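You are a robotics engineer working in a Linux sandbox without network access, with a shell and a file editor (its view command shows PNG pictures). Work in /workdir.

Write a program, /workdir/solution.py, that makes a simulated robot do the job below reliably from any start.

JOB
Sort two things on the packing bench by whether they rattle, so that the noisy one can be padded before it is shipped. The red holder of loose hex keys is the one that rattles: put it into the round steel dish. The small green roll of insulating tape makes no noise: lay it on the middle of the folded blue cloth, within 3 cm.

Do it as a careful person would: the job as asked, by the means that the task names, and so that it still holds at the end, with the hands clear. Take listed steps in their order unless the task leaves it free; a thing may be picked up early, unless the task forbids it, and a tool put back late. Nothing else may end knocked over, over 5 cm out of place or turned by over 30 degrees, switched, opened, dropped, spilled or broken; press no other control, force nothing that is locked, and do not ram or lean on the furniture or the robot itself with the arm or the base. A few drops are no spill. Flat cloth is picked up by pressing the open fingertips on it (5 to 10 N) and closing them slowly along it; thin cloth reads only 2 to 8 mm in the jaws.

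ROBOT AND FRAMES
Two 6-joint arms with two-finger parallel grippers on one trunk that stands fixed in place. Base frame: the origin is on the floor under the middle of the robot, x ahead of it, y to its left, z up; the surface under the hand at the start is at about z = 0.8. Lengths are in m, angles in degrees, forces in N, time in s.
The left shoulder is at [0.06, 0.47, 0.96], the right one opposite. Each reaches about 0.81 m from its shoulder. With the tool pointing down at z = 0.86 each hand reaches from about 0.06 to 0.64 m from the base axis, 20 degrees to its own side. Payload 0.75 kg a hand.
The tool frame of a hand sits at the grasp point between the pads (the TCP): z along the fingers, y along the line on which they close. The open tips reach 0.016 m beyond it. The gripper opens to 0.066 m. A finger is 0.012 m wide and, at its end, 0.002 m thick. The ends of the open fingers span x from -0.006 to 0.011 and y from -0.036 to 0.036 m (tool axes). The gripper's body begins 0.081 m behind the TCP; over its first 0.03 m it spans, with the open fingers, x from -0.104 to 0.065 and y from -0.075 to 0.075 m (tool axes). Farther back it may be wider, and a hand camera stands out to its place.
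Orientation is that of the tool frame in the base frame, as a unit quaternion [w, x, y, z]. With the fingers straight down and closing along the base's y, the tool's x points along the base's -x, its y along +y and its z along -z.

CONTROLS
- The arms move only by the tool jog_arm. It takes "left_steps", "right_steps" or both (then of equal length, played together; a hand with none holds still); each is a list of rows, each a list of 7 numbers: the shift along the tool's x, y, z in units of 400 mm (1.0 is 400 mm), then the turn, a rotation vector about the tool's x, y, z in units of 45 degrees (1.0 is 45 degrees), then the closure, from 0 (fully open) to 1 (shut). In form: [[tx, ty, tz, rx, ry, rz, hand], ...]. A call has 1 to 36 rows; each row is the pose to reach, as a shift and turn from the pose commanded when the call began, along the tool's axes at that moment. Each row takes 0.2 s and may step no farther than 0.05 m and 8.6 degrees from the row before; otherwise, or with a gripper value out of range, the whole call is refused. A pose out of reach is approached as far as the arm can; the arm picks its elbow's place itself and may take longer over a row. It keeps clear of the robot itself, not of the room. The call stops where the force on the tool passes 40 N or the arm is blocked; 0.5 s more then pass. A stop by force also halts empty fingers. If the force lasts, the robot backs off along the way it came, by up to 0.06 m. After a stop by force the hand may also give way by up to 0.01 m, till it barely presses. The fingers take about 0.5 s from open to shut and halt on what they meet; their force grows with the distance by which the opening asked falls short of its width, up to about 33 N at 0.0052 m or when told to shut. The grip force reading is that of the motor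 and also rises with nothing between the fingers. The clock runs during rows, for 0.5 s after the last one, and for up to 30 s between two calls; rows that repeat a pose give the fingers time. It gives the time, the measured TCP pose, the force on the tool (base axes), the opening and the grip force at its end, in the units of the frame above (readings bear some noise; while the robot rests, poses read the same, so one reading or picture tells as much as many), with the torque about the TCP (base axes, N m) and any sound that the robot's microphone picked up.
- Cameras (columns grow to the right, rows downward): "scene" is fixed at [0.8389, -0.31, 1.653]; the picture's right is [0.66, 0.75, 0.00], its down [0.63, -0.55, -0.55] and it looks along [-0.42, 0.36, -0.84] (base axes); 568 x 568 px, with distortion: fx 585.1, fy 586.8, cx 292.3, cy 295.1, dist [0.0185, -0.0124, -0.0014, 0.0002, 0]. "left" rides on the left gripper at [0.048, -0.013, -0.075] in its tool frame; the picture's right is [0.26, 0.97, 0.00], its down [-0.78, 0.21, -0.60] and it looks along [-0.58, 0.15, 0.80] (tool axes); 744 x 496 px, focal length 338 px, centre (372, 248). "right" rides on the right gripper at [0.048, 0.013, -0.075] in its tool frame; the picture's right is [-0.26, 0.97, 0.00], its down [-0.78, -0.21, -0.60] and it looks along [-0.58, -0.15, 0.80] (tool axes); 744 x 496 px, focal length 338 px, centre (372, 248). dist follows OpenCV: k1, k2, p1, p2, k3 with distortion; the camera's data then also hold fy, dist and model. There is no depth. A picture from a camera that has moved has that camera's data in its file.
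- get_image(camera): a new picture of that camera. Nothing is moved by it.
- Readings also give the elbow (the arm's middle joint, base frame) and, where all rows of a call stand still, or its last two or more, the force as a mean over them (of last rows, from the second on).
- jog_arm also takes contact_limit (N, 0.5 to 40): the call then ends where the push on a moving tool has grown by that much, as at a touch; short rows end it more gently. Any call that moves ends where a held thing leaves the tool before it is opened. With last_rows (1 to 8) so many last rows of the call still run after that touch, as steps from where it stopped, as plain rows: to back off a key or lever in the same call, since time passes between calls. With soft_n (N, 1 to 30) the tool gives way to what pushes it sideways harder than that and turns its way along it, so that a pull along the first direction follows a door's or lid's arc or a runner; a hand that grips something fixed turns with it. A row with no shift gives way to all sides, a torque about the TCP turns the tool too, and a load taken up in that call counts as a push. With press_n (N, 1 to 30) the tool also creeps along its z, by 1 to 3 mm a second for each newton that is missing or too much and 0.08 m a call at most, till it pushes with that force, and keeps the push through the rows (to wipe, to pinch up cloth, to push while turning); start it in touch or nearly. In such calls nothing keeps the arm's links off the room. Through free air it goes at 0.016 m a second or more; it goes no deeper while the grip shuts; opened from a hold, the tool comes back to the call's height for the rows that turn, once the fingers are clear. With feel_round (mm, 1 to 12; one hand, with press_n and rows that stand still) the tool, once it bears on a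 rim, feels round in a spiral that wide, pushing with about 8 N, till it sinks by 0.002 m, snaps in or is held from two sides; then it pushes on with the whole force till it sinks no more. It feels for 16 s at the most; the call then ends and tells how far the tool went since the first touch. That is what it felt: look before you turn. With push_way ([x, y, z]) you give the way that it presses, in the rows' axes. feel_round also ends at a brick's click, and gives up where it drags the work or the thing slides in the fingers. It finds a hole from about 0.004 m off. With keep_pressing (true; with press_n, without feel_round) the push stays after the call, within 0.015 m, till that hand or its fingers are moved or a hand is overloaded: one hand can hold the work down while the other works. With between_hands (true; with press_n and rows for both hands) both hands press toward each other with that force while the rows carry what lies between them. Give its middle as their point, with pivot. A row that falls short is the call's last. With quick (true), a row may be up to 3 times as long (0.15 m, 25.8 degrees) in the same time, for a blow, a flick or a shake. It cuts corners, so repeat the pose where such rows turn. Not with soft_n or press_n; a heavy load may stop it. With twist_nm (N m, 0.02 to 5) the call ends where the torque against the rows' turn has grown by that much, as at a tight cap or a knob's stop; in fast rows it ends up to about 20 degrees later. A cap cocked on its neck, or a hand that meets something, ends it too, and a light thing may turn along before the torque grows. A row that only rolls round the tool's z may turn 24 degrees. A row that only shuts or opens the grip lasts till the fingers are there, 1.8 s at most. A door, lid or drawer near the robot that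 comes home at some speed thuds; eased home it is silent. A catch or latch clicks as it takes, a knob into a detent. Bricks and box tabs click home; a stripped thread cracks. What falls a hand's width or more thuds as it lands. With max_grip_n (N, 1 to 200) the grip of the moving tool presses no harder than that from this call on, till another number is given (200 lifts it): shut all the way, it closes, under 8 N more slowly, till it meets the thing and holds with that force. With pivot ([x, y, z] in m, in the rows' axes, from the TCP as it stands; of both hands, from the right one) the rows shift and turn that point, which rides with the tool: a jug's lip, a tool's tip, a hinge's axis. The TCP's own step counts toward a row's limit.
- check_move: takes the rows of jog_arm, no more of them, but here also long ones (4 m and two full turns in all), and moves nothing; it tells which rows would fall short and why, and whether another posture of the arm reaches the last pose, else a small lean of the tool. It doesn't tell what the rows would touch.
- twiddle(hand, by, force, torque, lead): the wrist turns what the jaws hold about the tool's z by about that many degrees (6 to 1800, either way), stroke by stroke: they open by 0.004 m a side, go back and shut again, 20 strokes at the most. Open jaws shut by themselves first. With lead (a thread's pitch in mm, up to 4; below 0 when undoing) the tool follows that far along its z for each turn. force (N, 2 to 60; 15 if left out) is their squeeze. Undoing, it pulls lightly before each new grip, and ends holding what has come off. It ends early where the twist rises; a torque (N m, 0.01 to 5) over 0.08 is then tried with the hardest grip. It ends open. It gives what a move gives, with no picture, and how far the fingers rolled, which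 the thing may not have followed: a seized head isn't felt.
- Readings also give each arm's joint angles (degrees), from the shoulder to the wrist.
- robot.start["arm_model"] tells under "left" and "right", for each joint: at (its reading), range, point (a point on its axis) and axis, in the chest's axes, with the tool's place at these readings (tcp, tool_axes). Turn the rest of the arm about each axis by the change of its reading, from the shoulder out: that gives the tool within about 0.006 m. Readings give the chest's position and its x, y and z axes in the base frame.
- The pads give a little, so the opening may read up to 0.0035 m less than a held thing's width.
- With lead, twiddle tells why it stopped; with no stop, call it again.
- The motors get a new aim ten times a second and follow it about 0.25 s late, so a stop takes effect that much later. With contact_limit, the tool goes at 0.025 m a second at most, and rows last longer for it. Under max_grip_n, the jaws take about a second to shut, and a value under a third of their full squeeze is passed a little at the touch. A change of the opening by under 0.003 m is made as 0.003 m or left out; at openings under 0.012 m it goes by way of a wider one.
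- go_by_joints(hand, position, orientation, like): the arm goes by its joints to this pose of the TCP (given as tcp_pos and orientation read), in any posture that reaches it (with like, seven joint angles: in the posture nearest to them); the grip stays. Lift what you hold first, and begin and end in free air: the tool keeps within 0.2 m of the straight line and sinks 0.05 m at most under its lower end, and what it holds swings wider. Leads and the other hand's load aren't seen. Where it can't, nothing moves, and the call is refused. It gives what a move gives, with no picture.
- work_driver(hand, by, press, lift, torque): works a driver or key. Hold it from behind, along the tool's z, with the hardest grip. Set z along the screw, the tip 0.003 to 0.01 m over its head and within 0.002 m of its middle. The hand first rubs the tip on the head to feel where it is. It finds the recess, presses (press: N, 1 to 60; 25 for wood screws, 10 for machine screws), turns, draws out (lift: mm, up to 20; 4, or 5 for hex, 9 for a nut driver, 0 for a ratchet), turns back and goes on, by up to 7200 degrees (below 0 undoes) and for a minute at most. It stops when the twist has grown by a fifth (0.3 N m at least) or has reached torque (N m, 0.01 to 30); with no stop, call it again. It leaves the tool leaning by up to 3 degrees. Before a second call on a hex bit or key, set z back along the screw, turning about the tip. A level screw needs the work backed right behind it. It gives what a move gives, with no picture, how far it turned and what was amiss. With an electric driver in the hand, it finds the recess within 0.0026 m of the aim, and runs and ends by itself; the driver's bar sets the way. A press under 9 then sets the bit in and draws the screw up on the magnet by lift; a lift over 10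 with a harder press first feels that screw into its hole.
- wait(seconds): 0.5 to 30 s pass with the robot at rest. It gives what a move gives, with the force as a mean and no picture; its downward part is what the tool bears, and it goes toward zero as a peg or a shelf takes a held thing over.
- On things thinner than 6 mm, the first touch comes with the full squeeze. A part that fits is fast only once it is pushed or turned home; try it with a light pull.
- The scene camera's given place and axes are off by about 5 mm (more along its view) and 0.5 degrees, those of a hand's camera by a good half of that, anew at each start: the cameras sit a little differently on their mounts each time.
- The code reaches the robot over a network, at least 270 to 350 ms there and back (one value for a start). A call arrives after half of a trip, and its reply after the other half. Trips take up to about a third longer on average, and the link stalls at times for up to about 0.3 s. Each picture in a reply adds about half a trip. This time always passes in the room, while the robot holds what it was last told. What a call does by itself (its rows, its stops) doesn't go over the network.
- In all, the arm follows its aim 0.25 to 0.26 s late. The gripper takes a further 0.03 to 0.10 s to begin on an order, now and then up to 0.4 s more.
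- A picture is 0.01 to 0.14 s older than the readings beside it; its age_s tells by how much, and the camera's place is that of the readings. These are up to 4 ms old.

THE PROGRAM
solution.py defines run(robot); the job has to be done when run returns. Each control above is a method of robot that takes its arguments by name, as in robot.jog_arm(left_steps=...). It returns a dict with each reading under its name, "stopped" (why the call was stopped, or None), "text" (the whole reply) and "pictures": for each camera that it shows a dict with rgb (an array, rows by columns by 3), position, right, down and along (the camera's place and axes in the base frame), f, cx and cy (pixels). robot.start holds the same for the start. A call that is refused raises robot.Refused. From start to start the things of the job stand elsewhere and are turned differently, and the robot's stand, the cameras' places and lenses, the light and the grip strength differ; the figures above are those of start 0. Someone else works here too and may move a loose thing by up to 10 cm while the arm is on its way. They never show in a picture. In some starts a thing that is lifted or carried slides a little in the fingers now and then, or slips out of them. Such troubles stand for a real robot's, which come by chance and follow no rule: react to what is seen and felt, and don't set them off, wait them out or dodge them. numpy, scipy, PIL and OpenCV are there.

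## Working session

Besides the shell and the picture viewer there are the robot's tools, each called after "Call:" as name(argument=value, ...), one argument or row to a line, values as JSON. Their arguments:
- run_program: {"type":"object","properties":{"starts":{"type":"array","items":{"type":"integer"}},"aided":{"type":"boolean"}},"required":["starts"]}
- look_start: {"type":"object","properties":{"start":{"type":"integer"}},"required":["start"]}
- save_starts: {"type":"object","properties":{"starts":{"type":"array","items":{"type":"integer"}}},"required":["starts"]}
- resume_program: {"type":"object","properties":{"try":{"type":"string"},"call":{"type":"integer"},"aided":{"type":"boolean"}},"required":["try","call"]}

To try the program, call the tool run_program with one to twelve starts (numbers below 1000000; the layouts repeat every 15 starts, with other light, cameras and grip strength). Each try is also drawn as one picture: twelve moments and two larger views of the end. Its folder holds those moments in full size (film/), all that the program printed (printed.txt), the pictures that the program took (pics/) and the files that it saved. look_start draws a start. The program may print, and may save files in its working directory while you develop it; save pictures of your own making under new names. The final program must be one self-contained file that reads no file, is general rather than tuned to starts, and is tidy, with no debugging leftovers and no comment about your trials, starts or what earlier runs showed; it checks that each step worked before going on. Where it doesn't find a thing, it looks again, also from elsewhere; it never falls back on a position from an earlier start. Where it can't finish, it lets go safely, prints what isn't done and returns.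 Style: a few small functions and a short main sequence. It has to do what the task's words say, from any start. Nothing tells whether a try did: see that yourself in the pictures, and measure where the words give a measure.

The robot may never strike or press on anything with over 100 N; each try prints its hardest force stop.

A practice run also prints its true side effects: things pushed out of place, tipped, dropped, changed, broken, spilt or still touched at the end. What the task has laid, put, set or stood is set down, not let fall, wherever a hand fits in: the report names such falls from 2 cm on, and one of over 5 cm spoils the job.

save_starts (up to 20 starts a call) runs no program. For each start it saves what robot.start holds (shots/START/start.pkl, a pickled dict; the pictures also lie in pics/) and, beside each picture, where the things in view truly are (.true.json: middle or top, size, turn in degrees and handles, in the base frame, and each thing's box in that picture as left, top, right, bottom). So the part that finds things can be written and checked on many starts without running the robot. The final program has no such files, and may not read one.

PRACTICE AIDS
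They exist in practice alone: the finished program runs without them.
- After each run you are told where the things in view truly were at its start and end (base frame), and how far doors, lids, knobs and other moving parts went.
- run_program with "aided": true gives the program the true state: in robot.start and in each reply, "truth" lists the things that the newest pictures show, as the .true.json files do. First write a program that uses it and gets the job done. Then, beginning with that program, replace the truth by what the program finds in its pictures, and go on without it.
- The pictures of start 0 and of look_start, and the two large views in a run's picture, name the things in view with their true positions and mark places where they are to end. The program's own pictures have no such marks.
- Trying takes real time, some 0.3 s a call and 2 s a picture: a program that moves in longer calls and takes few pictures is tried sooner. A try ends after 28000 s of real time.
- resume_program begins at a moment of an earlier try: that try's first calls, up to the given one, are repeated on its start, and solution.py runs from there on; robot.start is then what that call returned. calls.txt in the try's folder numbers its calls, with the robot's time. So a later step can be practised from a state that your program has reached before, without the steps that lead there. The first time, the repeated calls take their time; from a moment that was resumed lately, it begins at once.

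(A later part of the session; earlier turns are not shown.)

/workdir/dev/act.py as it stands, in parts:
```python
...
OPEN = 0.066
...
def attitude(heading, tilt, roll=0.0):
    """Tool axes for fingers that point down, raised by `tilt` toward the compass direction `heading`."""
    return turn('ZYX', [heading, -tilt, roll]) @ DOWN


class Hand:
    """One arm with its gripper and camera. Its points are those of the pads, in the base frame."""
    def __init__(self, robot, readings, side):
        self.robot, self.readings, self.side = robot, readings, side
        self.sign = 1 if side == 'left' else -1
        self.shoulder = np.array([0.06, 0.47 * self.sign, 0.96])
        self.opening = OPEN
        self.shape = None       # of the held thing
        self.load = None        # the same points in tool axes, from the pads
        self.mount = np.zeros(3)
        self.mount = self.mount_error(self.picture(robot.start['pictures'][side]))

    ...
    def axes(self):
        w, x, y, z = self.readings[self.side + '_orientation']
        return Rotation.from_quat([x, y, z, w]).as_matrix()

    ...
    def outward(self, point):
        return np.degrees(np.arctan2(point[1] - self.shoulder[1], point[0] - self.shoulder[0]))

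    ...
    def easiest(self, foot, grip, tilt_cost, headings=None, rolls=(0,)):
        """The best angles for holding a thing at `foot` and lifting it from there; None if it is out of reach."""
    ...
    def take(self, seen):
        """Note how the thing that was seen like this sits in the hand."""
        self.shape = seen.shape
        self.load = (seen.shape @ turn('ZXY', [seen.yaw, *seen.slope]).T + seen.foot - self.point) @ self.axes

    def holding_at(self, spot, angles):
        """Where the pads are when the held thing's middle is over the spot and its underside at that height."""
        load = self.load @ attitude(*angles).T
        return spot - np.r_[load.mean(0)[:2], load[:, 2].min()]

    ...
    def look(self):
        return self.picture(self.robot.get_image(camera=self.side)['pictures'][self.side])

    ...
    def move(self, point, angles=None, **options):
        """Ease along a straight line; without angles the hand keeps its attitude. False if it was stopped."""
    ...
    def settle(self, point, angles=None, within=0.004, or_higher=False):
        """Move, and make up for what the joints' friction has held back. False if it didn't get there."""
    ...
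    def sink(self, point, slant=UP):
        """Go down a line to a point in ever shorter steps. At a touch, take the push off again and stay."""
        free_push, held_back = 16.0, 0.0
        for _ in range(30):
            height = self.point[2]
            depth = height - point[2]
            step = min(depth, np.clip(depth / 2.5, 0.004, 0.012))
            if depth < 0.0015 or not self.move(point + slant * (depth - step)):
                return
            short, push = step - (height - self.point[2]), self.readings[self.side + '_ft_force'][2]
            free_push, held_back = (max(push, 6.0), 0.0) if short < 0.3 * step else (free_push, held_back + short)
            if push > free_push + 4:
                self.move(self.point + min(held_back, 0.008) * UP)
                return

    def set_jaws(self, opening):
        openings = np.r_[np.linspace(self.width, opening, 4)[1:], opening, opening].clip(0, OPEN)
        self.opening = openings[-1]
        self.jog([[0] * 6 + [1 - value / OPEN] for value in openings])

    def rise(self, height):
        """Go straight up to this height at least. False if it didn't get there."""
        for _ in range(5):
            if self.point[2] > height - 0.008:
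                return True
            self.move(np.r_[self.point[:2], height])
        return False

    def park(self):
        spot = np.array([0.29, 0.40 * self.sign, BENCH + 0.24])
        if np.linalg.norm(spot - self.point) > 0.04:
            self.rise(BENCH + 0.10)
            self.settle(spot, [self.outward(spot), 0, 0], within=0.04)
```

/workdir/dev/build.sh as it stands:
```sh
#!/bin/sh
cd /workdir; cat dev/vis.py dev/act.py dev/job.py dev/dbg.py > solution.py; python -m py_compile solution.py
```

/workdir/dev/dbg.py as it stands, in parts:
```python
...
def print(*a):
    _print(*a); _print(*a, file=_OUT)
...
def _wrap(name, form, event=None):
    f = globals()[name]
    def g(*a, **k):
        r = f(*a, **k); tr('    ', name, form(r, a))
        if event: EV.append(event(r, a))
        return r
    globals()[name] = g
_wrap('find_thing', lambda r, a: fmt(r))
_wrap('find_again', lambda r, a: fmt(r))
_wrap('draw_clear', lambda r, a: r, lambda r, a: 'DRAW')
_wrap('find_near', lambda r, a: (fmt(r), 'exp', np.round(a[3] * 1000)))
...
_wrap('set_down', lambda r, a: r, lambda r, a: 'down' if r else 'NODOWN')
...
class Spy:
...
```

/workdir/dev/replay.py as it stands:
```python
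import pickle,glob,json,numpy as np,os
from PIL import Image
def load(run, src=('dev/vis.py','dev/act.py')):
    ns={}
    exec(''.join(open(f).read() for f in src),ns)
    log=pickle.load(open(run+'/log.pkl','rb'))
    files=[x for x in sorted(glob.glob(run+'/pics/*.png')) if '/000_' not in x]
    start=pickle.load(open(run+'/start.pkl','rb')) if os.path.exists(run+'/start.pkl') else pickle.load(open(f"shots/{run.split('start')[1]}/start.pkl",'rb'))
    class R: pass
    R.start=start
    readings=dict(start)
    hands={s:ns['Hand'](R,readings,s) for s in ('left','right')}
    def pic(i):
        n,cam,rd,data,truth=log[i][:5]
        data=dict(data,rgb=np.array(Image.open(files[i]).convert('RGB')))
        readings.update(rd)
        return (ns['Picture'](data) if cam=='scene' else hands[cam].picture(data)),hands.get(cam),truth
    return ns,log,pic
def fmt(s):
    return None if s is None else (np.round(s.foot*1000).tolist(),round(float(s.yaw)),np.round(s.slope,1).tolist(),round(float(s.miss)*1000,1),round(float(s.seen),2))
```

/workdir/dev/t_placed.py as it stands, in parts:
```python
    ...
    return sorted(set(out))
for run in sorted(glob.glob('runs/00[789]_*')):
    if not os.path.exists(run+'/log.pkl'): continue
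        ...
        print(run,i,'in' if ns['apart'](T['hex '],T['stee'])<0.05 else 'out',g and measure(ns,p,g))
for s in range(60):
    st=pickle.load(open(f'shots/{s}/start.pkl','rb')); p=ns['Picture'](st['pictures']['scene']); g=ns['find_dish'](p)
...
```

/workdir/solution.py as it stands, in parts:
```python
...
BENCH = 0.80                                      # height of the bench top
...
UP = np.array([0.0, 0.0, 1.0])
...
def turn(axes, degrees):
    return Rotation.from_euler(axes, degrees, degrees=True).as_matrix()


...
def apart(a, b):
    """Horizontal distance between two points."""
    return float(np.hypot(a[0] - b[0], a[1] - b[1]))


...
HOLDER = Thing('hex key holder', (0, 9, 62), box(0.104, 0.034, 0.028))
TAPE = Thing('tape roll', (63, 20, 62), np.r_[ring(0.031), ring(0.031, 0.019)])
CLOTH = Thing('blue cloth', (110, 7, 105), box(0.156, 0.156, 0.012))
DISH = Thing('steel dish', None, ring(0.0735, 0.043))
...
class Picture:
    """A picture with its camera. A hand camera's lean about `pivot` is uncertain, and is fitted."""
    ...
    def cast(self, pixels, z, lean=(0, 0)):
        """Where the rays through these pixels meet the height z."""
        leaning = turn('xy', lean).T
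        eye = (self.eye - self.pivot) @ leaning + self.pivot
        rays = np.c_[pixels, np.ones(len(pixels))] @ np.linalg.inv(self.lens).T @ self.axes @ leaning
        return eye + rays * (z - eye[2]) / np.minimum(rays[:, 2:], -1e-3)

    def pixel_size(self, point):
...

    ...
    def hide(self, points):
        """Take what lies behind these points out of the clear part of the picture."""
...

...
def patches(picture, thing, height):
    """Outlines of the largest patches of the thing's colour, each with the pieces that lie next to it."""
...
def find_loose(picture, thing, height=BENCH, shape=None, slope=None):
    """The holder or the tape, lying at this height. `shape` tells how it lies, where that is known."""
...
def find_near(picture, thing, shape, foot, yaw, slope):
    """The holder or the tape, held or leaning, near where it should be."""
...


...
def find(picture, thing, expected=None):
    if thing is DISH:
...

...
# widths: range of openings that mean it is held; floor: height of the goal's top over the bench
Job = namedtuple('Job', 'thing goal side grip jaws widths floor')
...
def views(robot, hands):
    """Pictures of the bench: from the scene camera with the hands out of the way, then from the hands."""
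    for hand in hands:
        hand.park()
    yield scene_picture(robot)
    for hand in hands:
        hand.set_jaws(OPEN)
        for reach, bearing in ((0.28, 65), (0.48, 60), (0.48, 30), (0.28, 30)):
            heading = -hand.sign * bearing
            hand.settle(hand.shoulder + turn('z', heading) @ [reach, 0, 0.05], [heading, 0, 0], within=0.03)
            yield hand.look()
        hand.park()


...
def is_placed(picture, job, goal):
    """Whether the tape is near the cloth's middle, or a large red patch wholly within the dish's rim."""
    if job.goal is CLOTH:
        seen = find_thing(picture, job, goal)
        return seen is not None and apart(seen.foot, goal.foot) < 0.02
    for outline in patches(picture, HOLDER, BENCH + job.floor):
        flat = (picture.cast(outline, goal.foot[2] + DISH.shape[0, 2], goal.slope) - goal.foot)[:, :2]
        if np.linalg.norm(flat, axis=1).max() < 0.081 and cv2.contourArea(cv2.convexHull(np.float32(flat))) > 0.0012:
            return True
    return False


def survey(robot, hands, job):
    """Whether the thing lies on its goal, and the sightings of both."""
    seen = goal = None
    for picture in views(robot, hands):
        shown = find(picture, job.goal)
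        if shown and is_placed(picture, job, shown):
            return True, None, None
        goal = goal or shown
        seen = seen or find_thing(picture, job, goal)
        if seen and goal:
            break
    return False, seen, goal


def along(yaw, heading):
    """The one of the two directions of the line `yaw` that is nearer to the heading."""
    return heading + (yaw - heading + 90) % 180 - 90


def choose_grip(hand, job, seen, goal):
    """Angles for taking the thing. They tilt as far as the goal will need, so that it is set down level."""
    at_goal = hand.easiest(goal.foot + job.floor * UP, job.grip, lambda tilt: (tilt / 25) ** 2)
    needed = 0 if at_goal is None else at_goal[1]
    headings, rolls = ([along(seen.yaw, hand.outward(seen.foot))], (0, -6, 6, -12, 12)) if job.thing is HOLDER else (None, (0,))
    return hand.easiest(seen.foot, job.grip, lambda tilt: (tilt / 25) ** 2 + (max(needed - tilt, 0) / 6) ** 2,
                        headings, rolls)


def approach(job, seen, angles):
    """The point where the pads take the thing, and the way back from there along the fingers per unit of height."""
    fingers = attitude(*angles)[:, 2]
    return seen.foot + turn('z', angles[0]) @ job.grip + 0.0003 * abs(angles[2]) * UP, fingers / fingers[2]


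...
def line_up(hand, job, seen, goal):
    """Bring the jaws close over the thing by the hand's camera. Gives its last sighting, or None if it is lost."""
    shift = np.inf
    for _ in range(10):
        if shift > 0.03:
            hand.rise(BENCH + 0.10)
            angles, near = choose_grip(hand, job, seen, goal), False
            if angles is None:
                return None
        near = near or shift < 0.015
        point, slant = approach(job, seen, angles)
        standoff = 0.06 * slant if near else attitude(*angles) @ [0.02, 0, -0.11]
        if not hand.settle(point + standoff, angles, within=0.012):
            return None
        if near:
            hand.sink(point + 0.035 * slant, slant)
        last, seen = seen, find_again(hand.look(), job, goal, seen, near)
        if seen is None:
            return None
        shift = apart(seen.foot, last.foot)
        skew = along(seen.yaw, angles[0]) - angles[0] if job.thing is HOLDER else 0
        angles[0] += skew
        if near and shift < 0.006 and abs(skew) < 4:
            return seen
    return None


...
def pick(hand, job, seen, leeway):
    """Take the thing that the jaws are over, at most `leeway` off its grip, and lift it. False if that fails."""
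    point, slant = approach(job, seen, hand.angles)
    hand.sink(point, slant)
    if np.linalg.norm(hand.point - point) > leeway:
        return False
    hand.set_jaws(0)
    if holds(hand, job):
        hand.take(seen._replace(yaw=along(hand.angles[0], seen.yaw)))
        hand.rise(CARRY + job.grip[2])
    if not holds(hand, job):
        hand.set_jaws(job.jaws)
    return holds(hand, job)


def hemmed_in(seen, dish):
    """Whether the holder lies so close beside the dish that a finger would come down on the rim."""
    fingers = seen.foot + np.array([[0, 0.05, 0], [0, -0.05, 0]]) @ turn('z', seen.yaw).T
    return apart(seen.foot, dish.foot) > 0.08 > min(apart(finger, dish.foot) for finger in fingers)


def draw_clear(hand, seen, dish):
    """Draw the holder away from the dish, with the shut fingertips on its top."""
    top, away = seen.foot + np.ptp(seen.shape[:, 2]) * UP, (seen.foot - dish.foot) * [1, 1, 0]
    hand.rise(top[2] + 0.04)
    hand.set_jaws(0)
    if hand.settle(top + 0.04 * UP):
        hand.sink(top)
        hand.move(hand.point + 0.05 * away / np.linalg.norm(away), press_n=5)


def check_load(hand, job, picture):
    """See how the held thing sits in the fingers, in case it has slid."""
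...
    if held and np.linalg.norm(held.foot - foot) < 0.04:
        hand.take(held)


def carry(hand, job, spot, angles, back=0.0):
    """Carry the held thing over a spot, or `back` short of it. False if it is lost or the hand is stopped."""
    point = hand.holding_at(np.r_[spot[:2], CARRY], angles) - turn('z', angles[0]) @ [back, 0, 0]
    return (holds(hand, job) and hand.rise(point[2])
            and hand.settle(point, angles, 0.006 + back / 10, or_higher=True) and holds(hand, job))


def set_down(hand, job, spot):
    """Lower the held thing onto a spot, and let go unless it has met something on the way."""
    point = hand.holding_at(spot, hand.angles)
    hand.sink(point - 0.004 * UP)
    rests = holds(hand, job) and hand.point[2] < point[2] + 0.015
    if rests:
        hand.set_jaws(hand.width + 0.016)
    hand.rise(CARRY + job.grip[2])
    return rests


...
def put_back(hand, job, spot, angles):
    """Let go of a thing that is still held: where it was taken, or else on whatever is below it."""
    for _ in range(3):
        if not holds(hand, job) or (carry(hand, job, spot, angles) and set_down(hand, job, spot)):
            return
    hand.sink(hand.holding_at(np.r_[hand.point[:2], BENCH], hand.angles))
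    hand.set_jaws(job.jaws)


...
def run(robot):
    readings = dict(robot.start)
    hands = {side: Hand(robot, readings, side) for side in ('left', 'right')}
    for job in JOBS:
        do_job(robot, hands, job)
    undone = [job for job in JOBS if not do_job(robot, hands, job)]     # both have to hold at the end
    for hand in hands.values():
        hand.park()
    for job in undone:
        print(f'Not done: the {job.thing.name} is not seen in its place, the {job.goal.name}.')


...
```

Call:
run_program(
  starts=[15,16,17,18,20,23,24,28],
  aided=true,
)

```text
start 15: the program ran to its end; ended at 168 s after 80 calls; force stops 0; side effects: none; picture: runs/014_start15/film.png
truly, at the start (base frame, m): hex key set middle [0.375, 0.106, 0.814], turned -51.0 degrees; steel parts dish middle [0.565, 0.213, 0.821], turned -47.0 degrees; insulating tape middle [0.334, -0.113, 0.809], turned 151.0 degrees; folded cleaning cloth middle [0.564, -0.161, 0.81], turned 175.0 degrees
truly, at the end (base frame, m): hex key set middle [0.565, 0.213, 0.828], turned -27.0 degrees; steel parts dish middle [0.565, 0.213, 0.821], turned -47.0 degrees; insulating tape middle [0.334, -0.113, 0.809], turned 151.0 degrees; folded cleaning cloth middle [0.564, -0.161, 0.81], turned 175.0 degrees; shipping label middle [0.59, -0.59, 0.801], turned -85.0 degrees
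S grip6 grip6 lined picked SLIP DROP47 . S grip6 lined picked down . S+ S+ | pics 14 calls 80 t 164.4

start 16: the program ran to its end; ended at 174 s after 81 calls; force stops 0; side effects: none; picture: runs/014_start16/film.png
truly, at the start (base frame, m): hex key set middle [0.353, 0.154, 0.814], turned 135.0 degrees; steel parts dish middle [0.597, 0.078, 0.821], turned 138.0 degrees; insulating tape middle [0.257, -0.053, 0.809], turned 160.0 degrees; folded cleaning cloth middle [0.363, -0.236, 0.81], turned 180.0 degrees; tare key middle [0.645, -0.375, 0.85], slid to -0.0 (shut 0.0, open 0.002)
truly, at the end (base frame, m): hex key set middle [0.585, 0.087, 0.832], turned 159.0 degrees; steel parts dish middle [0.588, 0.08, 0.821], turned 131.0 degrees; insulating tape middle [0.257, -0.053, 0.809], turned 160.0 degrees; folded cleaning cloth middle [0.363, -0.236, 0.81], turned 180.0 degrees; tare key middle [0.645, -0.375, 0.85], slid to -0.0 (shut 0.0, open 0.002); shipping label middle [0.54, -0.64, 0.801], turned -85.0 degrees
truly, parts that move: tare key slides from 0 (shut) to 2 (open) mm: -0 at the start, -0 to -0 on the way, -0 at the end
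S grip24 lined picked DROP55 . S grip33 grip45 grip30 lean picked down . S+ S+ | pics 13 calls 81 t 170.5

start 17: the program ran to its end; ended at 63 s after 28 calls; force stops 0; side effects: none; picture: runs/014_start17/film.png
truly, at the start (base frame, m): hex key set middle [0.399, 0.179, 0.814], turned 131.0 degrees; steel parts dish middle [0.613, 0.207, 0.821], turned -151.0 degrees; insulating tape middle [0.271, -0.017, 0.809], turned 113.0 degrees; folded cleaning cloth middle [0.382, -0.21, 0.81], turned -171.0 degrees
truly, at the end (base frame, m): hex key set middle [0.595, 0.197, 0.843], turned -152.0 degrees; steel parts dish middle [0.613, 0.208, 0.821], turned -148.0 degrees; insulating tape middle [0.271, -0.017, 0.809], turned 113.0 degrees; folded cleaning cloth middle [0.382, -0.21, 0.81], turned -171.0 degrees; pen middle [0.53, 0.5, 0.805], turned -96.0 degrees; marker pen middle [0.6, 0.48, 0.809], turned -82.0 degrees; tare key middle [0.645, -0.375, 0.85], slid to -0.0 (shut 0.0, open 0.002); shipping label middle [0.54, -0.64, 0.801], turned -85.0 degrees
truly, parts that move: tare key slides from 0 (shut) to 2 (open) mm: -0 at the start, -0 to -0 on the way, -0 at the end
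S grip18 lined picked DROP34 . S+ S+ | pics 5 calls 28 t 60.4

start 18: the program ran to its end; ended at 65 s after 29 calls; force stops 0; side effects: none; picture: runs/014_start18/film.png
truly, at the start (base frame, m): hex key set middle [0.34, 0.128, 0.814], turned -151.0 degrees; steel parts dish middle [0.522, 0.142, 0.821], turned 62.0 degrees; insulating tape middle [0.472, -0.059, 0.809], turned 155.0 degrees; folded cleaning cloth middle [0.415, -0.219, 0.81], turned 170.0 degrees
truly, at the end (base frame, m): hex key set middle [0.523, 0.142, 0.828], turned 154.0 degrees; steel parts dish middle [0.522, 0.141, 0.821], turned 62.0 degrees; insulating tape middle [0.472, -0.059, 0.809], turned 155.0 degrees; folded cleaning cloth middle [0.415, -0.219, 0.81], turned 170.0 degrees; pen middle [0.58, 0.55, 0.805], turned -96.0 degrees; shipping label middle [0.59, -0.59, 0.801], turned -85.0 degrees; marker pen middle [0.65, 0.53, 0.809], turned -82.0 degrees
S grip9 lined picked DROP48 . S+ S+ | pics 6 calls 29 t 62.1

start 20: the program ran to its end; ended at 367 s after 180 calls; force stops 0; side effects: none; picture: runs/014_start20/film.png
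truly, at the start (base frame, m): hex key set middle [0.261, 0.172, 0.814], turned -22.0 degrees; steel parts dish middle [0.617, 0.161, 0.821], turned 154.0 degrees; insulating tape middle [0.354, 0.063, 0.809], turned 160.0 degrees; folded cleaning cloth middle [0.361, -0.226, 0.81], turned 77.0 degrees; tare key middle [0.645, -0.275, 0.85], slid to -0.0 (shut 0.0, open 0.002)
truly, at the end (base frame, m): hex key set middle [0.616, 0.154, 0.828], turned -34.0 degrees; steel parts dish middle [0.615, 0.159, 0.821], turned 151.0 degrees; insulating tape middle [0.354, 0.063, 0.809], turned 160.0 degrees; folded cleaning cloth middle [0.361, -0.226, 0.81], turned 77.0 degrees; shipping label middle [0.54, -0.54, 0.801], turned -85.0 degrees; pen middle [0.53, 0.6, 0.805], turned -96.0 degrees; tare key middle [0.645, -0.275, 0.85], slid to -0.0 (shut 0.0, open 0.002); marker pen middle [0.6, 0.58, 0.809], turned -82.0 degrees; shipping label middle [0.63, -0.53, 0.801], turned -94.0 degrees
truly, parts that move: tare key slides from 0 (shut) to 2 (open) mm: -0 at the start, -0 to -0 on the way, -0 at the end
S grip21 grip21 lined picked DROP64 . S grip24 lined SLIP NOPICK S grip24 lined SLIP NOPICK S grip24 lined SLIP NOPICK S grip24 lined picked down . S+ S+ | pics 29 calls 180 t 364.2

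start 23: the program ran to its end; ended at 134 s after 67 calls; force stops 0; side effects: none; picture: runs/014_start23/film.png
truly, at the start (base frame, m): hex key set middle [0.326, 0.253, 0.814], turned 159.0 degrees; steel parts dish middle [0.512, 0.21, 0.821], turned -161.0 degrees; insulating tape middle [0.348, -0.015, 0.809], turned -109.0 degrees; folded cleaning cloth middle [0.51, -0.118, 0.81], turned -18.0 degrees; tare key middle [0.695, -0.275, 0.85], slid to -0.0 (shut 0.0, open 0.002)
truly, at the end (base frame, m): hex key set middle [0.503, 0.207, 0.828], turned 145.0 degrees; steel parts dish middle [0.509, 0.208, 0.821], turned -163.0 degrees; insulating tape middle [0.348, -0.015, 0.809], turned -109.0 degrees; folded cleaning cloth middle [0.51, -0.118, 0.81], turned -18.0 degrees; shipping label middle [0.59, -0.54, 0.801], turned -85.0 degrees
truly, parts that move: tare key slides from 0 (shut) to 2 (open) mm: -0 at the start, -0 to -0 on the way, -0 at the end
S grip0 lined picked DROP35 . S grip0 lean picked down . S+ S+ | pics 11 calls 67 t 132.3

start 24: the program ran to its end; ended at 165 s after 77 calls; force stops 0; side effects: none; picture: runs/014_start24/film.png
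truly, at the start (base frame, m): hex key set middle [0.315, 0.213, 0.814], turned -57.0 degrees; steel parts dish middle [0.557, 0.274, 0.821], turned 24.0 degrees; insulating tape middle [0.325, -0.01, 0.809], turned 5.0 degrees; folded cleaning cloth middle [0.38, -0.222, 0.81], turned 104.0 degrees
truly, at the end (base frame, m): hex key set middle [0.642, 0.285, 0.828], turned -15.0 degrees; steel parts dish middle [0.636, 0.284, 0.821], turned 27.0 degrees; insulating tape middle [0.325, -0.01, 0.809], turned 5.0 degrees; folded cleaning cloth middle [0.38, -0.222, 0.81], turned 104.0 degrees; shipping label middle [0.59, -0.59, 0.801], turned -85.0 degrees
S grip0 lined picked DROP62 . S grip15 lined picked down . S+ S+ | pics 13 calls 77 t 161.2

start 28: the program ran to its end; ended at 173 s after 77 calls; force stops 0; side effects: none; picture: runs/014_start28/film.png
truly, at the start (base frame, m): hex key set middle [0.498, 0.189, 0.814], turned -46.0 degrees; steel parts dish middle [0.715, 0.172, 0.821], turned 143.0 degrees; insulating tape middle [0.41, 0.084, 0.809], turned -156.0 degrees; folded cleaning cloth middle [0.449, -0.159, 0.81], turned 107.0 degrees
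truly, at the end (base frame, m): hex key set middle [0.721, 0.172, 0.828], turned -27.0 degrees; steel parts dish middle [0.716, 0.172, 0.821], turned 143.0 degrees; insulating tape middle [0.41, 0.084, 0.809], turned -156.0 degrees; folded cleaning cloth middle [0.449, -0.159, 0.81], turned 107.0 degrees
S grip39 lined picked DROP59 . S grip42 grip42 lined picked down . S+ S+ | pics 13 calls 77 t 170.8
```

```bash
cd /workdir && grep -v TEXT runs/013_start16/trace.txt | tail -38 | cut -c1-150; echo; grep "jaws \[0\]\|left the\|pic .* scene" runs/014_start20/trace.txt | grep -v TEXT | cut -c1-120; python dev/t_placed.py 2>/dev/null | head -0; sed -i "s#runs/00\[789\]_\*#'+sys.argv[1]+'#; s#^for s in range(60)#for s in range(0)#" dev/t_placed.py; python dev/t_placed.py 'runs/01[0134]*' | grep " in " | sed 's/np.float64//g' | cut -c1-120
```

```text
  pic 10 left call 93 hex [0.52, 0.126, 0.906]145.0 stee[0.597, 0.078, 0.821]138.0 insu[0.257, -0.053, 0.809]160.0 fold[0.363, -0.236, 0.81]180.0
     find_near (([524, 130, 886], -36, [-0.3, 0.4], 0.4, 0.92, ''), 'exp', array([527., 130., 887.]))
     find ('steel dish', ([586, 100, 797], 0, [1.5, 0.7], 0.0, 0.24, ''), [0.3, 0.24, 1.23])
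206 l d80 at [581  97 925] err [-2  0 22] [-36  32   0] q [60  0 48 -1] F [-22  15  -5] w35.5 
  pic 11 left call 95 hex [0.588, 0.084, 0.93]146.0 stee[0.597, 0.078, 0.821]138.0 insu[0.257, -0.053, 0.809]160.0 fold[0.363, -0.236, 0.81]180.0
     find ('steel dish', ([588, 93, 795], 0, [1.3, 1.3], 0.0, 0.31, ''), [0.44, 0.31, 1.44])
209 l d13 at [580 100 913] err [ 2 -1  1] [-36  32   0] q [62  0 46 -1] F [ 8 -6  4] w35.5 
210 l d12 at [580 101 907] err [2 0 6] [-36  32   0] q [64  1 44 -1] F [ 0 -2  4] w35.5 
212 l d12 at [579 102 895] err [1 1 0] [-36  32   0] q [65  1 42 -1] F [ 4 -3  5] w35.5 
214 l d12 at [578 103 883] err [0 1 0] [-36  32   0] q [67  1 40 -1] F [ 5 -3  5] w35.5 
216 l d12 at [578 102 872] err [0 1 0] [-36  32   0] q [67  1 39 -1] F [1 0 4] w35.5 
218 l d12 at [578 101 860] err [0 0 0] [-36  32   0] q [68  1 37 -1] F [ 3 -1  5] w35.5 
220 l d12 at [579 100 848] err [ 1 -1  0] [-36  32   0] q [68  0 36 -1] F [ 4 -2  4] w35.5 
222 l d9 at [579  99 843] err [ 1 -2  5] [-36  33   0] q [69  0 34 -1] F [ 6 -5  5] w35.5 
224 l d8 at [578 100 837] err [ 0 -1  1] [-36  33   0] q [70  0 33 -1] F [ 6 -5  7] w35.5 
225 l d5 at [578 100 832] err [ 0 -1  0] [-36  33   0] q [70  1 32 -1] F [ 4 -4  6] w35.5 
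227 l d4 at [578 100 831] err [ 0 -2  3] [-36  34   0] q [70  1 31 -1] F [ 8 -8  7] w35.5 
229 l d4 at [579  99 830] err [ 1 -2  3] [-36  34   0] q [71  1 30 -2] F [ 18 -15   8] w35.5 
230 l d5 at [579  99 829] err [ 1 -2  3] [-37  35   0] q [71  1 30 -2] F [ 16 -14   8] w35.5 
232 l d5 at [579  99 828] err [ 1 -2  3] [-37  35   0] q [72  1 28 -2] F [ 22 -19  10] w35.5 
234 l d4 at [579 100 828] err [ 1 -1  3] [-37  36   0] q [73  2 27 -2] F [ 23 -20  10] w35.5 
235 l d4 at [578 101 827] err [ 0 -1  3] [-37  36   0] q [73  2 26 -3] F [ 24 -21  10] w35.5 
237 l d3 at [576 104 823] err [-1  3 -1] [-37  36   0] q [74  2 26 -3] F [ 16 -13  10] w35.5 
   jaws [0.0515] 0.0516 0.0 [574. 105. 819.] 
242 l d77 at [566 116 848] err [ -8  11 -48] [-36  30   0] q [72  1 37 -2] F [-2  1 -9] w51.8 
244 l d48 at [568 116 898] err [2 0 2] [-36  30   0] q [68  1 44 -2] F [ -2   1 -10] w51.8 
     set_down True
     put_back None
250 l d422 at [ 288  402 1045] err [-2  2  5] [-17   2  -1] q [115   1  86  -1] F [13 -4  4] w51.8 
  pic 12 scene call 117 hex [0.581, 0.091, 0.828]145.0 stee[0.587, 0.089, 0.821]137.0 insu[0.257, -0.053, 0.809]160.0 fold[0.363, -0.236, 0.81]180.0
     find ('steel dish', ([591, 92, 800], 0, [0.0, 0.0], 0.0, 1.0, ''), [1.54, 1.0, 1.54])
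     is_placed True
     survey True
  pic 13 scene call 118 hex [0.581, 0.091, 0.828]145.0 stee[0.587, 0.089, 0.821]137.0 insu[0.257, -0.053, 0.809]160.0 fold[0.363, -0.236, 0.81]180.0
     find ('steel dish', ([590, 93, 800], 0, [0.0, -0.0], 0.0, 1.0, ''), [1.53, 1.0, 1.53])
     is_placed True
     survey True
S grip24 lined picked DROP97 . S grip30 lined DRAW S grip30 lined picked down . S+ S+ | pics 14 calls 118 t 249.6

  pic 0 scene call 3 hex [0.261, 0.172, 0.814]-22.0 stee[0.617, 0.161, 0.821]154.0 insu[0.354, 0.063, 0.809]160.0 fold[0
   jaws [0] 0.0356 23.7 [301. 180. 819.] 
  pic 5 scene call 37 hex [0.539, 0.242, 0.837]-38.0 stee[0.616, 0.16, 0.821]151.0 insu[0.354, 0.063, 0.809]160.0 fold[0
   jaws [0] 0.036 24.3 [523. 258. 822.] 
132 l d74 at [520 259 877] err [ -2   1 -19] [-38  22  -1] q [ 96  10  40 -23] F [ 9 -5  3] w0.0 stopped in row 10 (left
  pic 10 scene call 68 hex [0.528, 0.242, 0.835]-39.0 stee[0.616, 0.16, 0.821]151.0 insu[0.354, 0.063, 0.809]160.0 fold[
   jaws [0] 0.0356 24.4 [510. 260. 821.] 
196 l d75 at [506 262 874] err [ -4   2 -22] [-37  24   0] q [102  10  35 -21] F [ 8 -3  3] w0.0 stopped in row 9 (left 
  pic 15 scene call 100 hex [0.525, 0.244, 0.835]-40.0 stee[0.616, 0.16, 0.821]151.0 insu[0.354, 0.063, 0.809]160.0 fold
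   jaws [0] 0.0356 24.2 [508. 262. 822.] 
259 l d74 at [506 263 875] err [ -2   1 -21] [-39  24   0] q [102  12  36 -25] F [-5  1 -2] w0.0 stopped in row 9 (left 
  pic 20 scene call 131 hex [0.524, 0.243, 0.834]-45.0 stee[0.616, 0.16, 0.821]151.0 insu[0.354, 0.063, 0.809]160.0 fold
   jaws [0] 0.0356 24.0 [509. 262. 823.] 
  pic 27 scene call 179 hex [0.616, 0.154, 0.828]-34.0 stee[0.615, 0.159, 0.821]151.0 insu[0.354, 0.063, 0.809]160.0 fol
  pic 28 scene call 180 hex [0.616, 0.154, 0.828]-34.0 stee[0.615, 0.159, 0.821]151.0 insu[0.354, 0.063, 0.809]160.0 fol
runs/010_start12 6 in [(0.07, (49.5), (37.0), True)]
runs/010_start15 8 in [(0.056, (12.0), (1.1), True)]
runs/010_start16 5 in [(0.063, (26.9), (23.0), True), (0.064, (12.3), (6.4), True), (0.064, (30.1), (23.0), True)]
runs/010_start17 5 in [(0.066, (29.1), (18.4), True)]
runs/010_start18 10 in [(0.07, (31.1), (14.3), True)]
runs/010_start2 6 in [(0.06, (24.2), (20.5), True)]
runs/010_start21 21 in [(0.064, (25.3), (21.6), True)]
runs/010_start22 8 in [(0.07, (25.4), (16.1), True)]
runs/010_start23 8 in [(0.058, (19.5), (12.6), True), (0.067, (10.0), (5.1), True), (0.067, (21.7), (12.6), True)]
runs/010_start24 10 in [(0.065, (28.1), (21.4), True)]
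runs/010_start26 9 in [(0.073, (36.9), (30.0), True)]
runs/010_start27 6 in [(0.069, (48.6), (35.2), True)]
runs/011_start15 12 in [(0.055, (25.4), (0.9), True)]
runs/011_start16 10 in [(0.066, (45.0), (34.6), True)]
runs/011_start17 3 in [(0.09, (32.3), (24.3), True)]
runs/011_start18 14 in [(0.07, (31.4), (14.7), True)]
runs/011_start19 18 in [(0.066, (39.2), (25.2), True)]
runs/011_start21 11 in [(0.06, (26.3), (21.7), True)]
runs/011_start23 3 in [(0.095, (24.0), (17.8), True)]
runs/011_start23 33 in [(0.062, (19.2), (12.2), True), (0.068, (9.7), (4.9), True), (0.068, (21.0), (12.2), True)]
runs/011_start24 11 in [(0.067, (46.4), (35.5), False)]
runs/013_start15 14 in [(0.058, (12.1), (1.2), True)]
runs/013_start16 12 in [(0.067, (34.6), (22.9), True)]
runs/013_start17 15 in [(0.07, (27.4), (17.6), True)]
runs/013_start18 15 in [(0.069, (31.8), (14.8), True)]
runs/013_start23 14 in [(0.057, (19.6), (12.6), True), (0.068, (10.8), (4.9), False), (0.068, (22.7), (12.6), True)]
runs/013_start27 11 in [(0.069, (57.3), (46.0), True)]
runs/014_start15 12 in [(0.057, (25.5), (1.0), True)]
runs/014_start16 3 in [(0.086, (36.1), (32.3), True)]
runs/014_start16 11 in [(0.065, (37.9), (29.0), True), (0.067, (38.2), (29.0), True)]
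runs/014_start17 3 in [(0.072, (32.1), (25.0), True)]
runs/014_start18 4 in [(0.069, (27.2), (12.6), True)]
runs/014_start20 27 in [(0.066, (21.7), (15.1), True)]
runs/014_start23 3 in [(0.086, (24.4), (17.7), True)]
runs/014_start23 9 in [(0.068, (24.1), (12.7), True)]
runs/014_start24 11 in [(0.07, (47.6), (36.7), False)]
runs/014_start28 11 in [(0.065, (21.7), (15.6), True), (0.072, (14.1), (9.2), True), (0.072, (24.6), (16.1), True)]
```

```bash
cd /workdir && grep -v TEXT runs/014_start20/trace.txt | awk '/^DROP/{f=1} f' | grep "pic\|find_again\|jaws\|line_up" | cut -c1-130 | head -16; python - <<'EOF'
import sys; sys.path.insert(0,'dev')
from replay import *
ns,log,pic=load('runs/014_start20')
for i in range(5,15):
    p,h,t=pic(i); T={a['name'][:4]:a for a in t}
    a=ns['find_loose'](p,ns['HOLDER']); b=ns['find_loose'](p,ns['HOLDER'],0.83,None,(0,0))
    print(i,log[i][1],T['hex ']['centre'],T['hex ']['yaw'],T['hex ']['tilt'],fmt(a),fmt(b))
from PIL import Image
f=[x for x in sorted(glob.glob('/workdir/runs/014_start20/pics/*.png')) if '/000_' not in x]
M=Image.new('RGB',(1488,496))
for n,i in enumerate((6,9)):
    im=Image.open(f[i]); im.thumbnail((744,496)); M.paste(im,(744*(n%2),496*(n//2)))
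M.save('/tmp/m.png')
EOF
```

```text
  pic 5 scene call 37 hex [0.539, 0.242, 0.837]-38.0 stee[0.616, 0.16, 0.821]151.0 insu[0.354, 0.063, 0.809]160.0 fold[0.361, -0.2
   jaws [0.06] 0.0596 0.0 [ 292.  398. 1035.] 
  pic 6 left call 40 hex [0.539, 0.242, 0.837]-38.0 stee[0.616, 0.16, 0.821]151.0 insu[0.354, 0.063, 0.809]160.0 fold[0.361, -0.22
     find_again ([518, 262, 805], -36, [0.0, 0.0], 1.1, 1.0, '')
  pic 7 left call 42 hex [0.539, 0.242, 0.837]-38.0 stee[0.616, 0.16, 0.821]151.0 insu[0.354, 0.063, 0.809]160.0 fold[0.361, -0.22
     find_again ([519, 263, 801], -36, [0.0, 0.0], 1.2, 1.0, '')
  pic 8 left call 49 hex [0.539, 0.242, 0.837]-38.0 stee[0.616, 0.16, 0.821]151.0 insu[0.354, 0.063, 0.809]160.0 fold[0.361, -0.22
     find_again ([531, 253, 799], 142, [0.0, 0.0], 1.9, 0.73, '')
  pic 9 left call 56 hex [0.539, 0.242, 0.837]-38.0 stee[0.616, 0.16, 0.821]151.0 insu[0.354, 0.063, 0.809]160.0 fold[0.361, -0.22
     find_again ([534, 250, 806], -37, [0.0, 0.0], 1.8, 0.75, '')
     line_up ([534, 250, 806], -37, [0.0, 0.0], 1.8, 0.75, '')
   jaws [0] 0.036 24.3 [523. 258. 822.] 
   jaws [0.06] 0.06 0.0 [518. 260. 899.] 
     pick False
  pic 10 scene call 68 hex [0.528, 0.242, 0.835]-39.0 stee[0.616, 0.16, 0.821]151.0 insu[0.354, 0.063, 0.809]160.0 fold[0.361, -0.
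   jaws [0.06] 0.06 0.1 [ 289.  399. 1044.] 
5 scene [0.539, 0.242, 0.837] -38.0 28 ([546.0, 263.0, 800.0], 148, [0.0, 0.0], 7.2, 0.85) ([551.0, 244.0, 829.0], 140, [-0.8, 28.9], 0.6, 0.85)
6 left [0.539, 0.242, 0.837] -38.0 28 ([518.0, 262.0, 805.0], -36, [0.0, 0.0], 1.1, 1.0) ([543.0, 244.0, 829.0], 145, [1.5, 19.5], 0.5, 1.0)
7 left [0.539, 0.242, 0.837] -38.0 28 ([519.0, 263.0, 801.0], -36, [0.0, 0.0], 1.2, 1.0) ([545.0, 244.0, 827.0], 145, [3.1, 22.0], 0.4, 1.0)
8 left [0.539, 0.242, 0.837] -38.0 28 ([529.0, 252.0, 827.0], 146, [0.0, 0.0], 1.4, 0.73) ([546.0, 242.0, 825.0], 144, [3.9, 26.7], 0.4, 0.73)
9 left [0.539, 0.242, 0.837] -38.0 28 ([531.0, 251.0, 829.0], -34, [0.0, 0.0], 1.6, 0.75) ([545.0, 242.0, 826.0], 145, [2.6, 25.2], 0.5, 0.75)
10 scene [0.528, 0.242, 0.835] -39.0 25 ([522.0, 280.0, 800.0], 150, [0.0, 0.0], 8.3, 1.0) ([540.0, 243.0, 829.0], 139, [-0.5, 27.3], 0.6, 1.0)
11 left [0.528, 0.242, 0.835] -39.0 25 ([508.0, 262.0, 800.0], -36, [0.0, 0.0], 1.0, 0.98) ([533.0, 244.0, 826.0], 144, [2.2, 19.2], 0.5, 0.98)
12 left [0.528, 0.242, 0.835] -39.0 25 ([508.0, 263.0, 800.0], -37, [0.0, 0.0], 1.1, 1.0) ([534.0, 243.0, 825.0], 144, [3.1, 20.9], 0.4, 1.0)
13 left [0.528, 0.242, 0.835] -39.0 25 ([518.0, 252.0, 828.0], -34, [0.0, 0.0], 1.1, 0.98) ([535.0, 242.0, 823.0], 144, [2.9, 23.3], 0.4, 0.98)
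14 left [0.528, 0.242, 0.835] -39.0 25 ([519.0, 250.0, 830.0], 146, [0.0, 0.0], 1.2, 0.98) ([535.0, 241.0, 822.0], 143, [3.8, 24.5], 0.3, 0.98)
```

View /tmp/m.png

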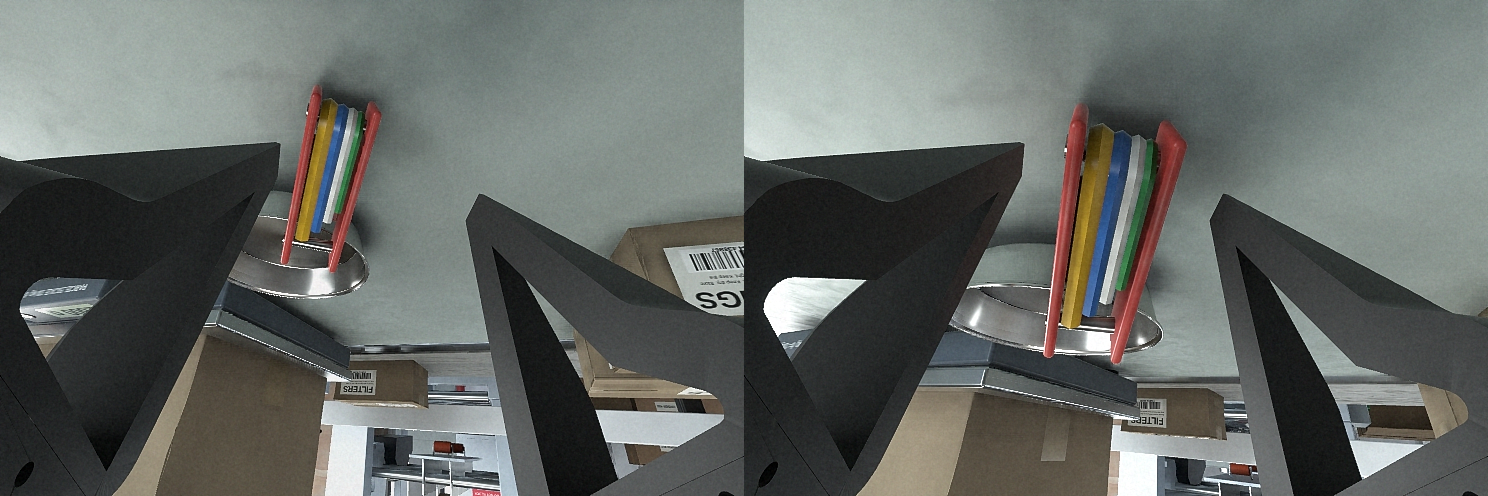

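```bash
cd /workdir && cat > dev/job.py <<'EOF'


# ---------------------------------------------------------------- the job

# grip: from the thing's foot to the pads, along and across the heading; jaws: opening to take it;
# widths: range of openings that mean it is held; floor: height of the goal's top over the bench
Job = namedtuple('Job', 'thing goal side grip jaws widths floor')
JOBS = (Job(HOLDER, DISH, 'left', np.array([-0.015, 0, 0.016]), 0.060, (0.022, 0.039), 0.014),
        Job(TAPE, CLOTH, 'right', np.array([0, 0.023, 0.014]), 0.037, (0.008, 0.021), 0.020))
CARRY = BENCH + 0.08        # height of a carried thing's underside: clear of the dish, also if the arm sags
ATTEMPTS = 8


def scene_picture(robot):
    return Picture(robot.get_image(camera='scene')['pictures']['scene'])


def views(robot, hands):
    """Pictures of the bench: from the scene camera with the hands out of the way, then from the hands."""
    for hand in hands:
        hand.park()
    yield scene_picture(robot)
    for hand in hands:
        hand.set_jaws(OPEN)
        for reach, bearing in ((0.28, 65), (0.48, 60), (0.48, 30), (0.28, 30)):
            heading = -hand.sign * bearing
            hand.settle(hand.shoulder + turn('z', heading) @ [reach, 0, 0.05], [heading, 0, 0], within=0.03)
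            yield hand.look()
        hand.park()


def covers(goal, point):
    top = (goal.shape @ turn('z', goal.yaw).T + goal.foot)[:, :2].astype(np.float32)
    return cv2.pointPolygonTest(cv2.convexHull(top), tuple(point[:2]), False) > 0


def find_thing(picture, job, goal, like=None):
    """The job's thing, on its goal, on the bench or leaning. `like` is a sighting that tells how it lies."""
    if like and any(like.slope):
        return find_near(picture, job.thing, like.shape, like.foot, like.yaw, like.slope)
    shape = like.shape if like else None
    seen = goal and find_loose(picture, job.thing, BENCH + job.floor, shape)
    if not (seen and covers(goal, seen.foot)):
        seen = find_loose(picture, job.thing, BENCH, shape)
    if job.thing is HOLDER and not like and (not seen or seen.miss > 1.7 * picture.pixel_size(seen.foot)):
        leaning = find_loose(picture, HOLDER, BENCH + 0.03, slope=(0, 0))
        if leaning and abs(leaning.slope[1]) > 13 and leaning.miss < 0.6 * (seen.miss if seen else 0.003):
            return leaning
    return seen


def is_placed(picture, job, seen, goal):
    """Whether the tape is near the cloth's middle, or a large red patch wholly within the dish's rim."""
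    if job.goal is CLOTH:
        return seen is not None and apart(seen.foot, goal.foot) < 0.02
    for outline in patches(picture, HOLDER, BENCH + job.floor):
        flat = (picture.cast(outline, goal.foot[2] + DISH.shape[0, 2], goal.slope) - goal.foot)[:, :2]
        if np.linalg.norm(flat, axis=1).max() < 0.081 and cv2.contourArea(cv2.convexHull(np.float32(flat))) > 0.0012:
            return True
    return False


def survey(robot, hands, job):
    """Whether the thing lies on its goal, and the sightings of both."""
    seen = goal = None
    for picture in views(robot, hands):
        new_goal = find(picture, job.goal)
        goal = new_goal or goal
        new = find_thing(picture, job, goal)
        seen = new or seen
        if new_goal and is_placed(picture, job, new, new_goal):
            return True, seen, goal
        if seen and goal:
            break
    return False, seen, goal


def along(yaw, heading):
    """The one of the two directions of the line `yaw` that is nearer to the heading."""
    return heading + (yaw - heading + 90) % 180 - 90


def choose_grip(hand, job, seen, goal):
    """Angles for taking the thing. They tilt as far as the goal will need, so that it is set down level."""
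    at_goal = hand.easiest(goal.foot + job.floor * UP, job.grip, lambda tilt: (tilt / 25) ** 2)
    needed = 0 if at_goal is None else at_goal[1]
    headings, rolls = None, [0]
    if job.thing is HOLDER:
        headings, rolls = [along(seen.yaw, hand.outward(seen.foot))], [0, -6, 6, -12, 12]
    return hand.easiest(seen.foot, job.grip, lambda tilt: (tilt / 25) ** 2 + (max(needed - tilt, 0) / 6) ** 2,
                        headings, rolls)


def approach(job, seen, angles):
    """The point where the pads take the thing, and the way back from there along the fingers per unit of height."""
    fingers = attitude(*angles)[:, 2]
    return seen.foot + turn('z', angles[0]) @ job.grip + 0.0003 * abs(angles[2]) * UP, fingers / fingers[2]


def line_up(hand, job, seen, goal):
    """Bring the jaws close over the thing by the hand's camera. Gives its last sighting, or None if it is lost."""
    shift = np.inf
    for _ in range(10):
        if shift > 0.03:
            hand.rise(BENCH + 0.10)
            angles, near = choose_grip(hand, job, seen, goal), False
            if angles is None:
                return None
        near = near or shift < 0.015
        point, slant = approach(job, seen, angles)
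        standoff = 0.06 * slant if near else attitude(*angles) @ [0.02, 0, -0.11]
        if not hand.settle(point + standoff, angles, within=0.012):
            return None
        if near:
            hand.sink(point + 0.035 * slant, slant)
        last, seen = seen, find_thing(hand.look(), job, goal, seen if near else None)
        if seen is None:
            return None
        shift = apart(seen.foot, last.foot)
        skew = along(seen.yaw, angles[0]) - angles[0] if job.thing is HOLDER else 0
        angles[0] += skew
        if near and shift < 0.006 and abs(skew) < 4:
            return seen
    return None


def holds(hand, job):
    return hand.opening == 0 and job.widths[0] < hand.width < job.widths[1]


def pick(hand, job, seen, leeway):
    """Take the thing that the jaws are over, at most `leeway` off its grip, and lift it. False if that fails."""
    point, slant = approach(job, seen, hand.angles)
    hand.sink(point, slant)
    if np.linalg.norm(hand.point - point) > leeway:
        return False
    hand.set_jaws(0)
    if holds(hand, job):
        hand.take(seen._replace(yaw=along(hand.angles[0], seen.yaw)))
        hand.rise(CARRY + job.grip[2])
    if not holds(hand, job):
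        hand.set_jaws(job.jaws)
    return holds(hand, job)


def hemmed_in(seen, dish):
    """Whether the holder lies so close beside the dish that a finger would come down on the rim."""
    fingers = seen.foot + np.array([[0, 0.05, 0], [0, -0.05, 0]]) @ turn('z', seen.yaw).T
    return apart(seen.foot, dish.foot) > 0.08 > min(apart(finger, dish.foot) for finger in fingers)


def draw_clear(hand, seen, dish):
    """Draw the holder away from the dish, with the shut fingertips on its top."""
    top, away = seen.foot + np.ptp(seen.shape[:, 2]) * UP, (seen.foot - dish.foot) * [1, 1, 0]
    hand.rise(top[2] + 0.04)
    hand.set_jaws(0)
    if hand.settle(top + 0.04 * UP):
        hand.sink(top)
        hand.move(hand.point + 0.05 * away / np.linalg.norm(away), press_n=5)


def check_load(hand, job, picture):
    """See how the held thing sits in the fingers, in case it has slid."""
    foot = hand.point + hand.axes @ hand.load.mean(0) - hand.shape.mean(0)
    held = find_near(picture, job.thing, hand.shape, foot, hand.angles[0], (0, 0))
    if held and np.linalg.norm(held.foot - foot) < 0.04:
        hand.take(held)


def carry(hand, job, spot, angles, back=0.0):
    """Carry the held thing over a spot, or `back` short of it. False if it is lost or the hand is stopped."""
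    point = hand.holding_at(np.r_[spot[:2], CARRY], angles) - turn('z', angles[0]) @ [back, 0, 0]
    return (holds(hand, job) and hand.rise(point[2])
            and hand.settle(point, angles, 0.006 + back / 10, or_higher=True) and holds(hand, job))


def set_down(hand, job, spot):
    """Lower the held thing onto a spot, and let go unless it has met something on the way."""
    point = hand.holding_at(spot, hand.angles)
    hand.sink(point - 0.004 * UP)
    rests = holds(hand, job) and hand.point[2] < point[2] + 0.015
    if rests:
        hand.set_jaws(hand.width + 0.016)
    hand.rise(CARRY + job.grip[2])
    return rests


def look_for_goal(robot, hand, job, expected, offset, short):
    """Where the goal is seen with the thing in hand. The scene camera, off by `offset`, backs the hand's up."""
    picture = hand.look()
    if short:
        check_load(hand, job, picture)
    picture.hide(hand.point + hand.load @ hand.axes.T)
    close = find(picture, job.goal, expected)
    afar = (short or not close) and find(scene_picture(robot), job.goal)
    return ([close.foot] if close else []) + ([afar.foot + offset] if afar else [])


def place(robot, hand, job, goal, offset, tilt):
    """Look at the goal from short of it and from over it, and set the thing down where the looks agree."""
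    feet = [goal.foot + offset]
    for attempt in range(5):
        spot = np.mean(feet, 0)
        angles = hand.easiest(spot + job.floor * UP, job.grip, lambda other: ((other - tilt) / 5) ** 2)
        for back in (0.09, 0):
            if angles is None or not carry(hand, job, np.mean(feet, 0), angles, back):
                break
            new = look_for_goal(robot, hand, job, goal._replace(foot=spot), offset, short=back > 0)
            if new and min(apart(foot, spot) for foot in new) > 0.035:      # the goal was moved
                feet = new[-1:]
                break
            feet += [foot for foot in new if apart(foot, spot) < 0.035]
        else:
            if len(feet) > 1 and (new or attempt > 0) and set_down(hand, job, np.mean(feet, 0) + job.floor * UP):
                return True
    return False


def put_back(hand, job, spot, angles):
    """Let go of a thing that is still held: where it was taken, or else on whatever is below it."""
    for _ in range(3):
        if not holds(hand, job) or (carry(hand, job, spot, angles) and set_down(hand, job, spot)):
            return
    hand.sink(hand.holding_at(np.r_[hand.point[:2], BENCH], hand.angles))
    hand.set_jaws(job.jaws)


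def deliver(robot, hand, job, seen, taken, goal):
    """Bring the thing, `seen` from afar and `taken` at close sight, to its goal. The hand is empty afterwards."""
    heading, tilt, _ = hand.angles
    pitch = taken.slope[1] * np.cos(np.radians(taken.yaw - heading))
    offset = (taken.foot - seen.foot) * [1, 1, 0]       # the scene camera's error, unless the thing was moved
    if np.linalg.norm(offset) > 0.03 or pitch:
        offset = np.zeros(3)
    placed = place(robot, hand, job, goal, offset, tilt + pitch)
    put_back(hand, job, taken.foot, np.array([heading, tilt, 0]))
    return placed


def do_job(robot, hands, job):
    """Move the thing until it has been set down and is seen on its goal. False if that doesn't come about."""
    hand, slipped = hands[job.side], False
    for attempt in range(ATTEMPTS + 1):
        done, seen, goal = survey(robot, sorted(hands.values(), key=lambda other: other is not hand), job)
        if (done and not slipped) or not (seen and goal) or attempt == ATTEMPTS:
            return done
        hand.set_jaws(job.jaws)
        close, slipped = line_up(hand, job, seen, goal), False
        if close and job.goal is DISH and hemmed_in(seen, goal):
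            draw_clear(hand, close, goal)
        elif close and pick(hand, job, close, leeway=min(0.008 + 0.0025 * attempt, 0.02)):
            slipped = not deliver(robot, hand, job, seen, close, goal)


def run(robot):
    readings = dict(robot.start)
    hands = {side: Hand(robot, readings, side) for side in ('left', 'right')}
    for job in JOBS:
        do_job(robot, hands, job)
    undone = [job for job in JOBS if not do_job(robot, hands, job)]     # both have to hold at the end
    for hand in hands.values():
        hand.park()
    for job in undone:
        print(f'Not done: the {job.thing.name} is not seen in its place, the {job.goal.name}.')
EOF
python - <<'EOF'
p='dev/dbg.py'; s=open(p).read()
s=s.replace("_wrap('find_again', lambda r, a: fmt(r))\n","")
s=s.replace("_wrap('put_back', lambda r, a: r, lambda r, a: '.')","_wrap('put_back', lambda r, a: r)\n_wrap('deliver', lambda r, a: r, lambda r, a: '.' if r else 'UNDELIVERED')")
open(p,'w').write(s)
p='dev/act.py'; s=open(p).read()
s=s.replace("            if push > free_push + 4:\n","            if push > free_push + (4 if held_back < 0.008 else 1.5):\n")
open(p,'w').write(s)
EOF
sed -i 's/        return$/        return False/' dev/inject.py
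sh dev/build.sh; cat dev/inject.py >> solution.py; echo "WHICH = {'left': (0.02, 0.08), 'right': (0.0, 0.11)}" >> solution.py
```

```text
(no output)
```

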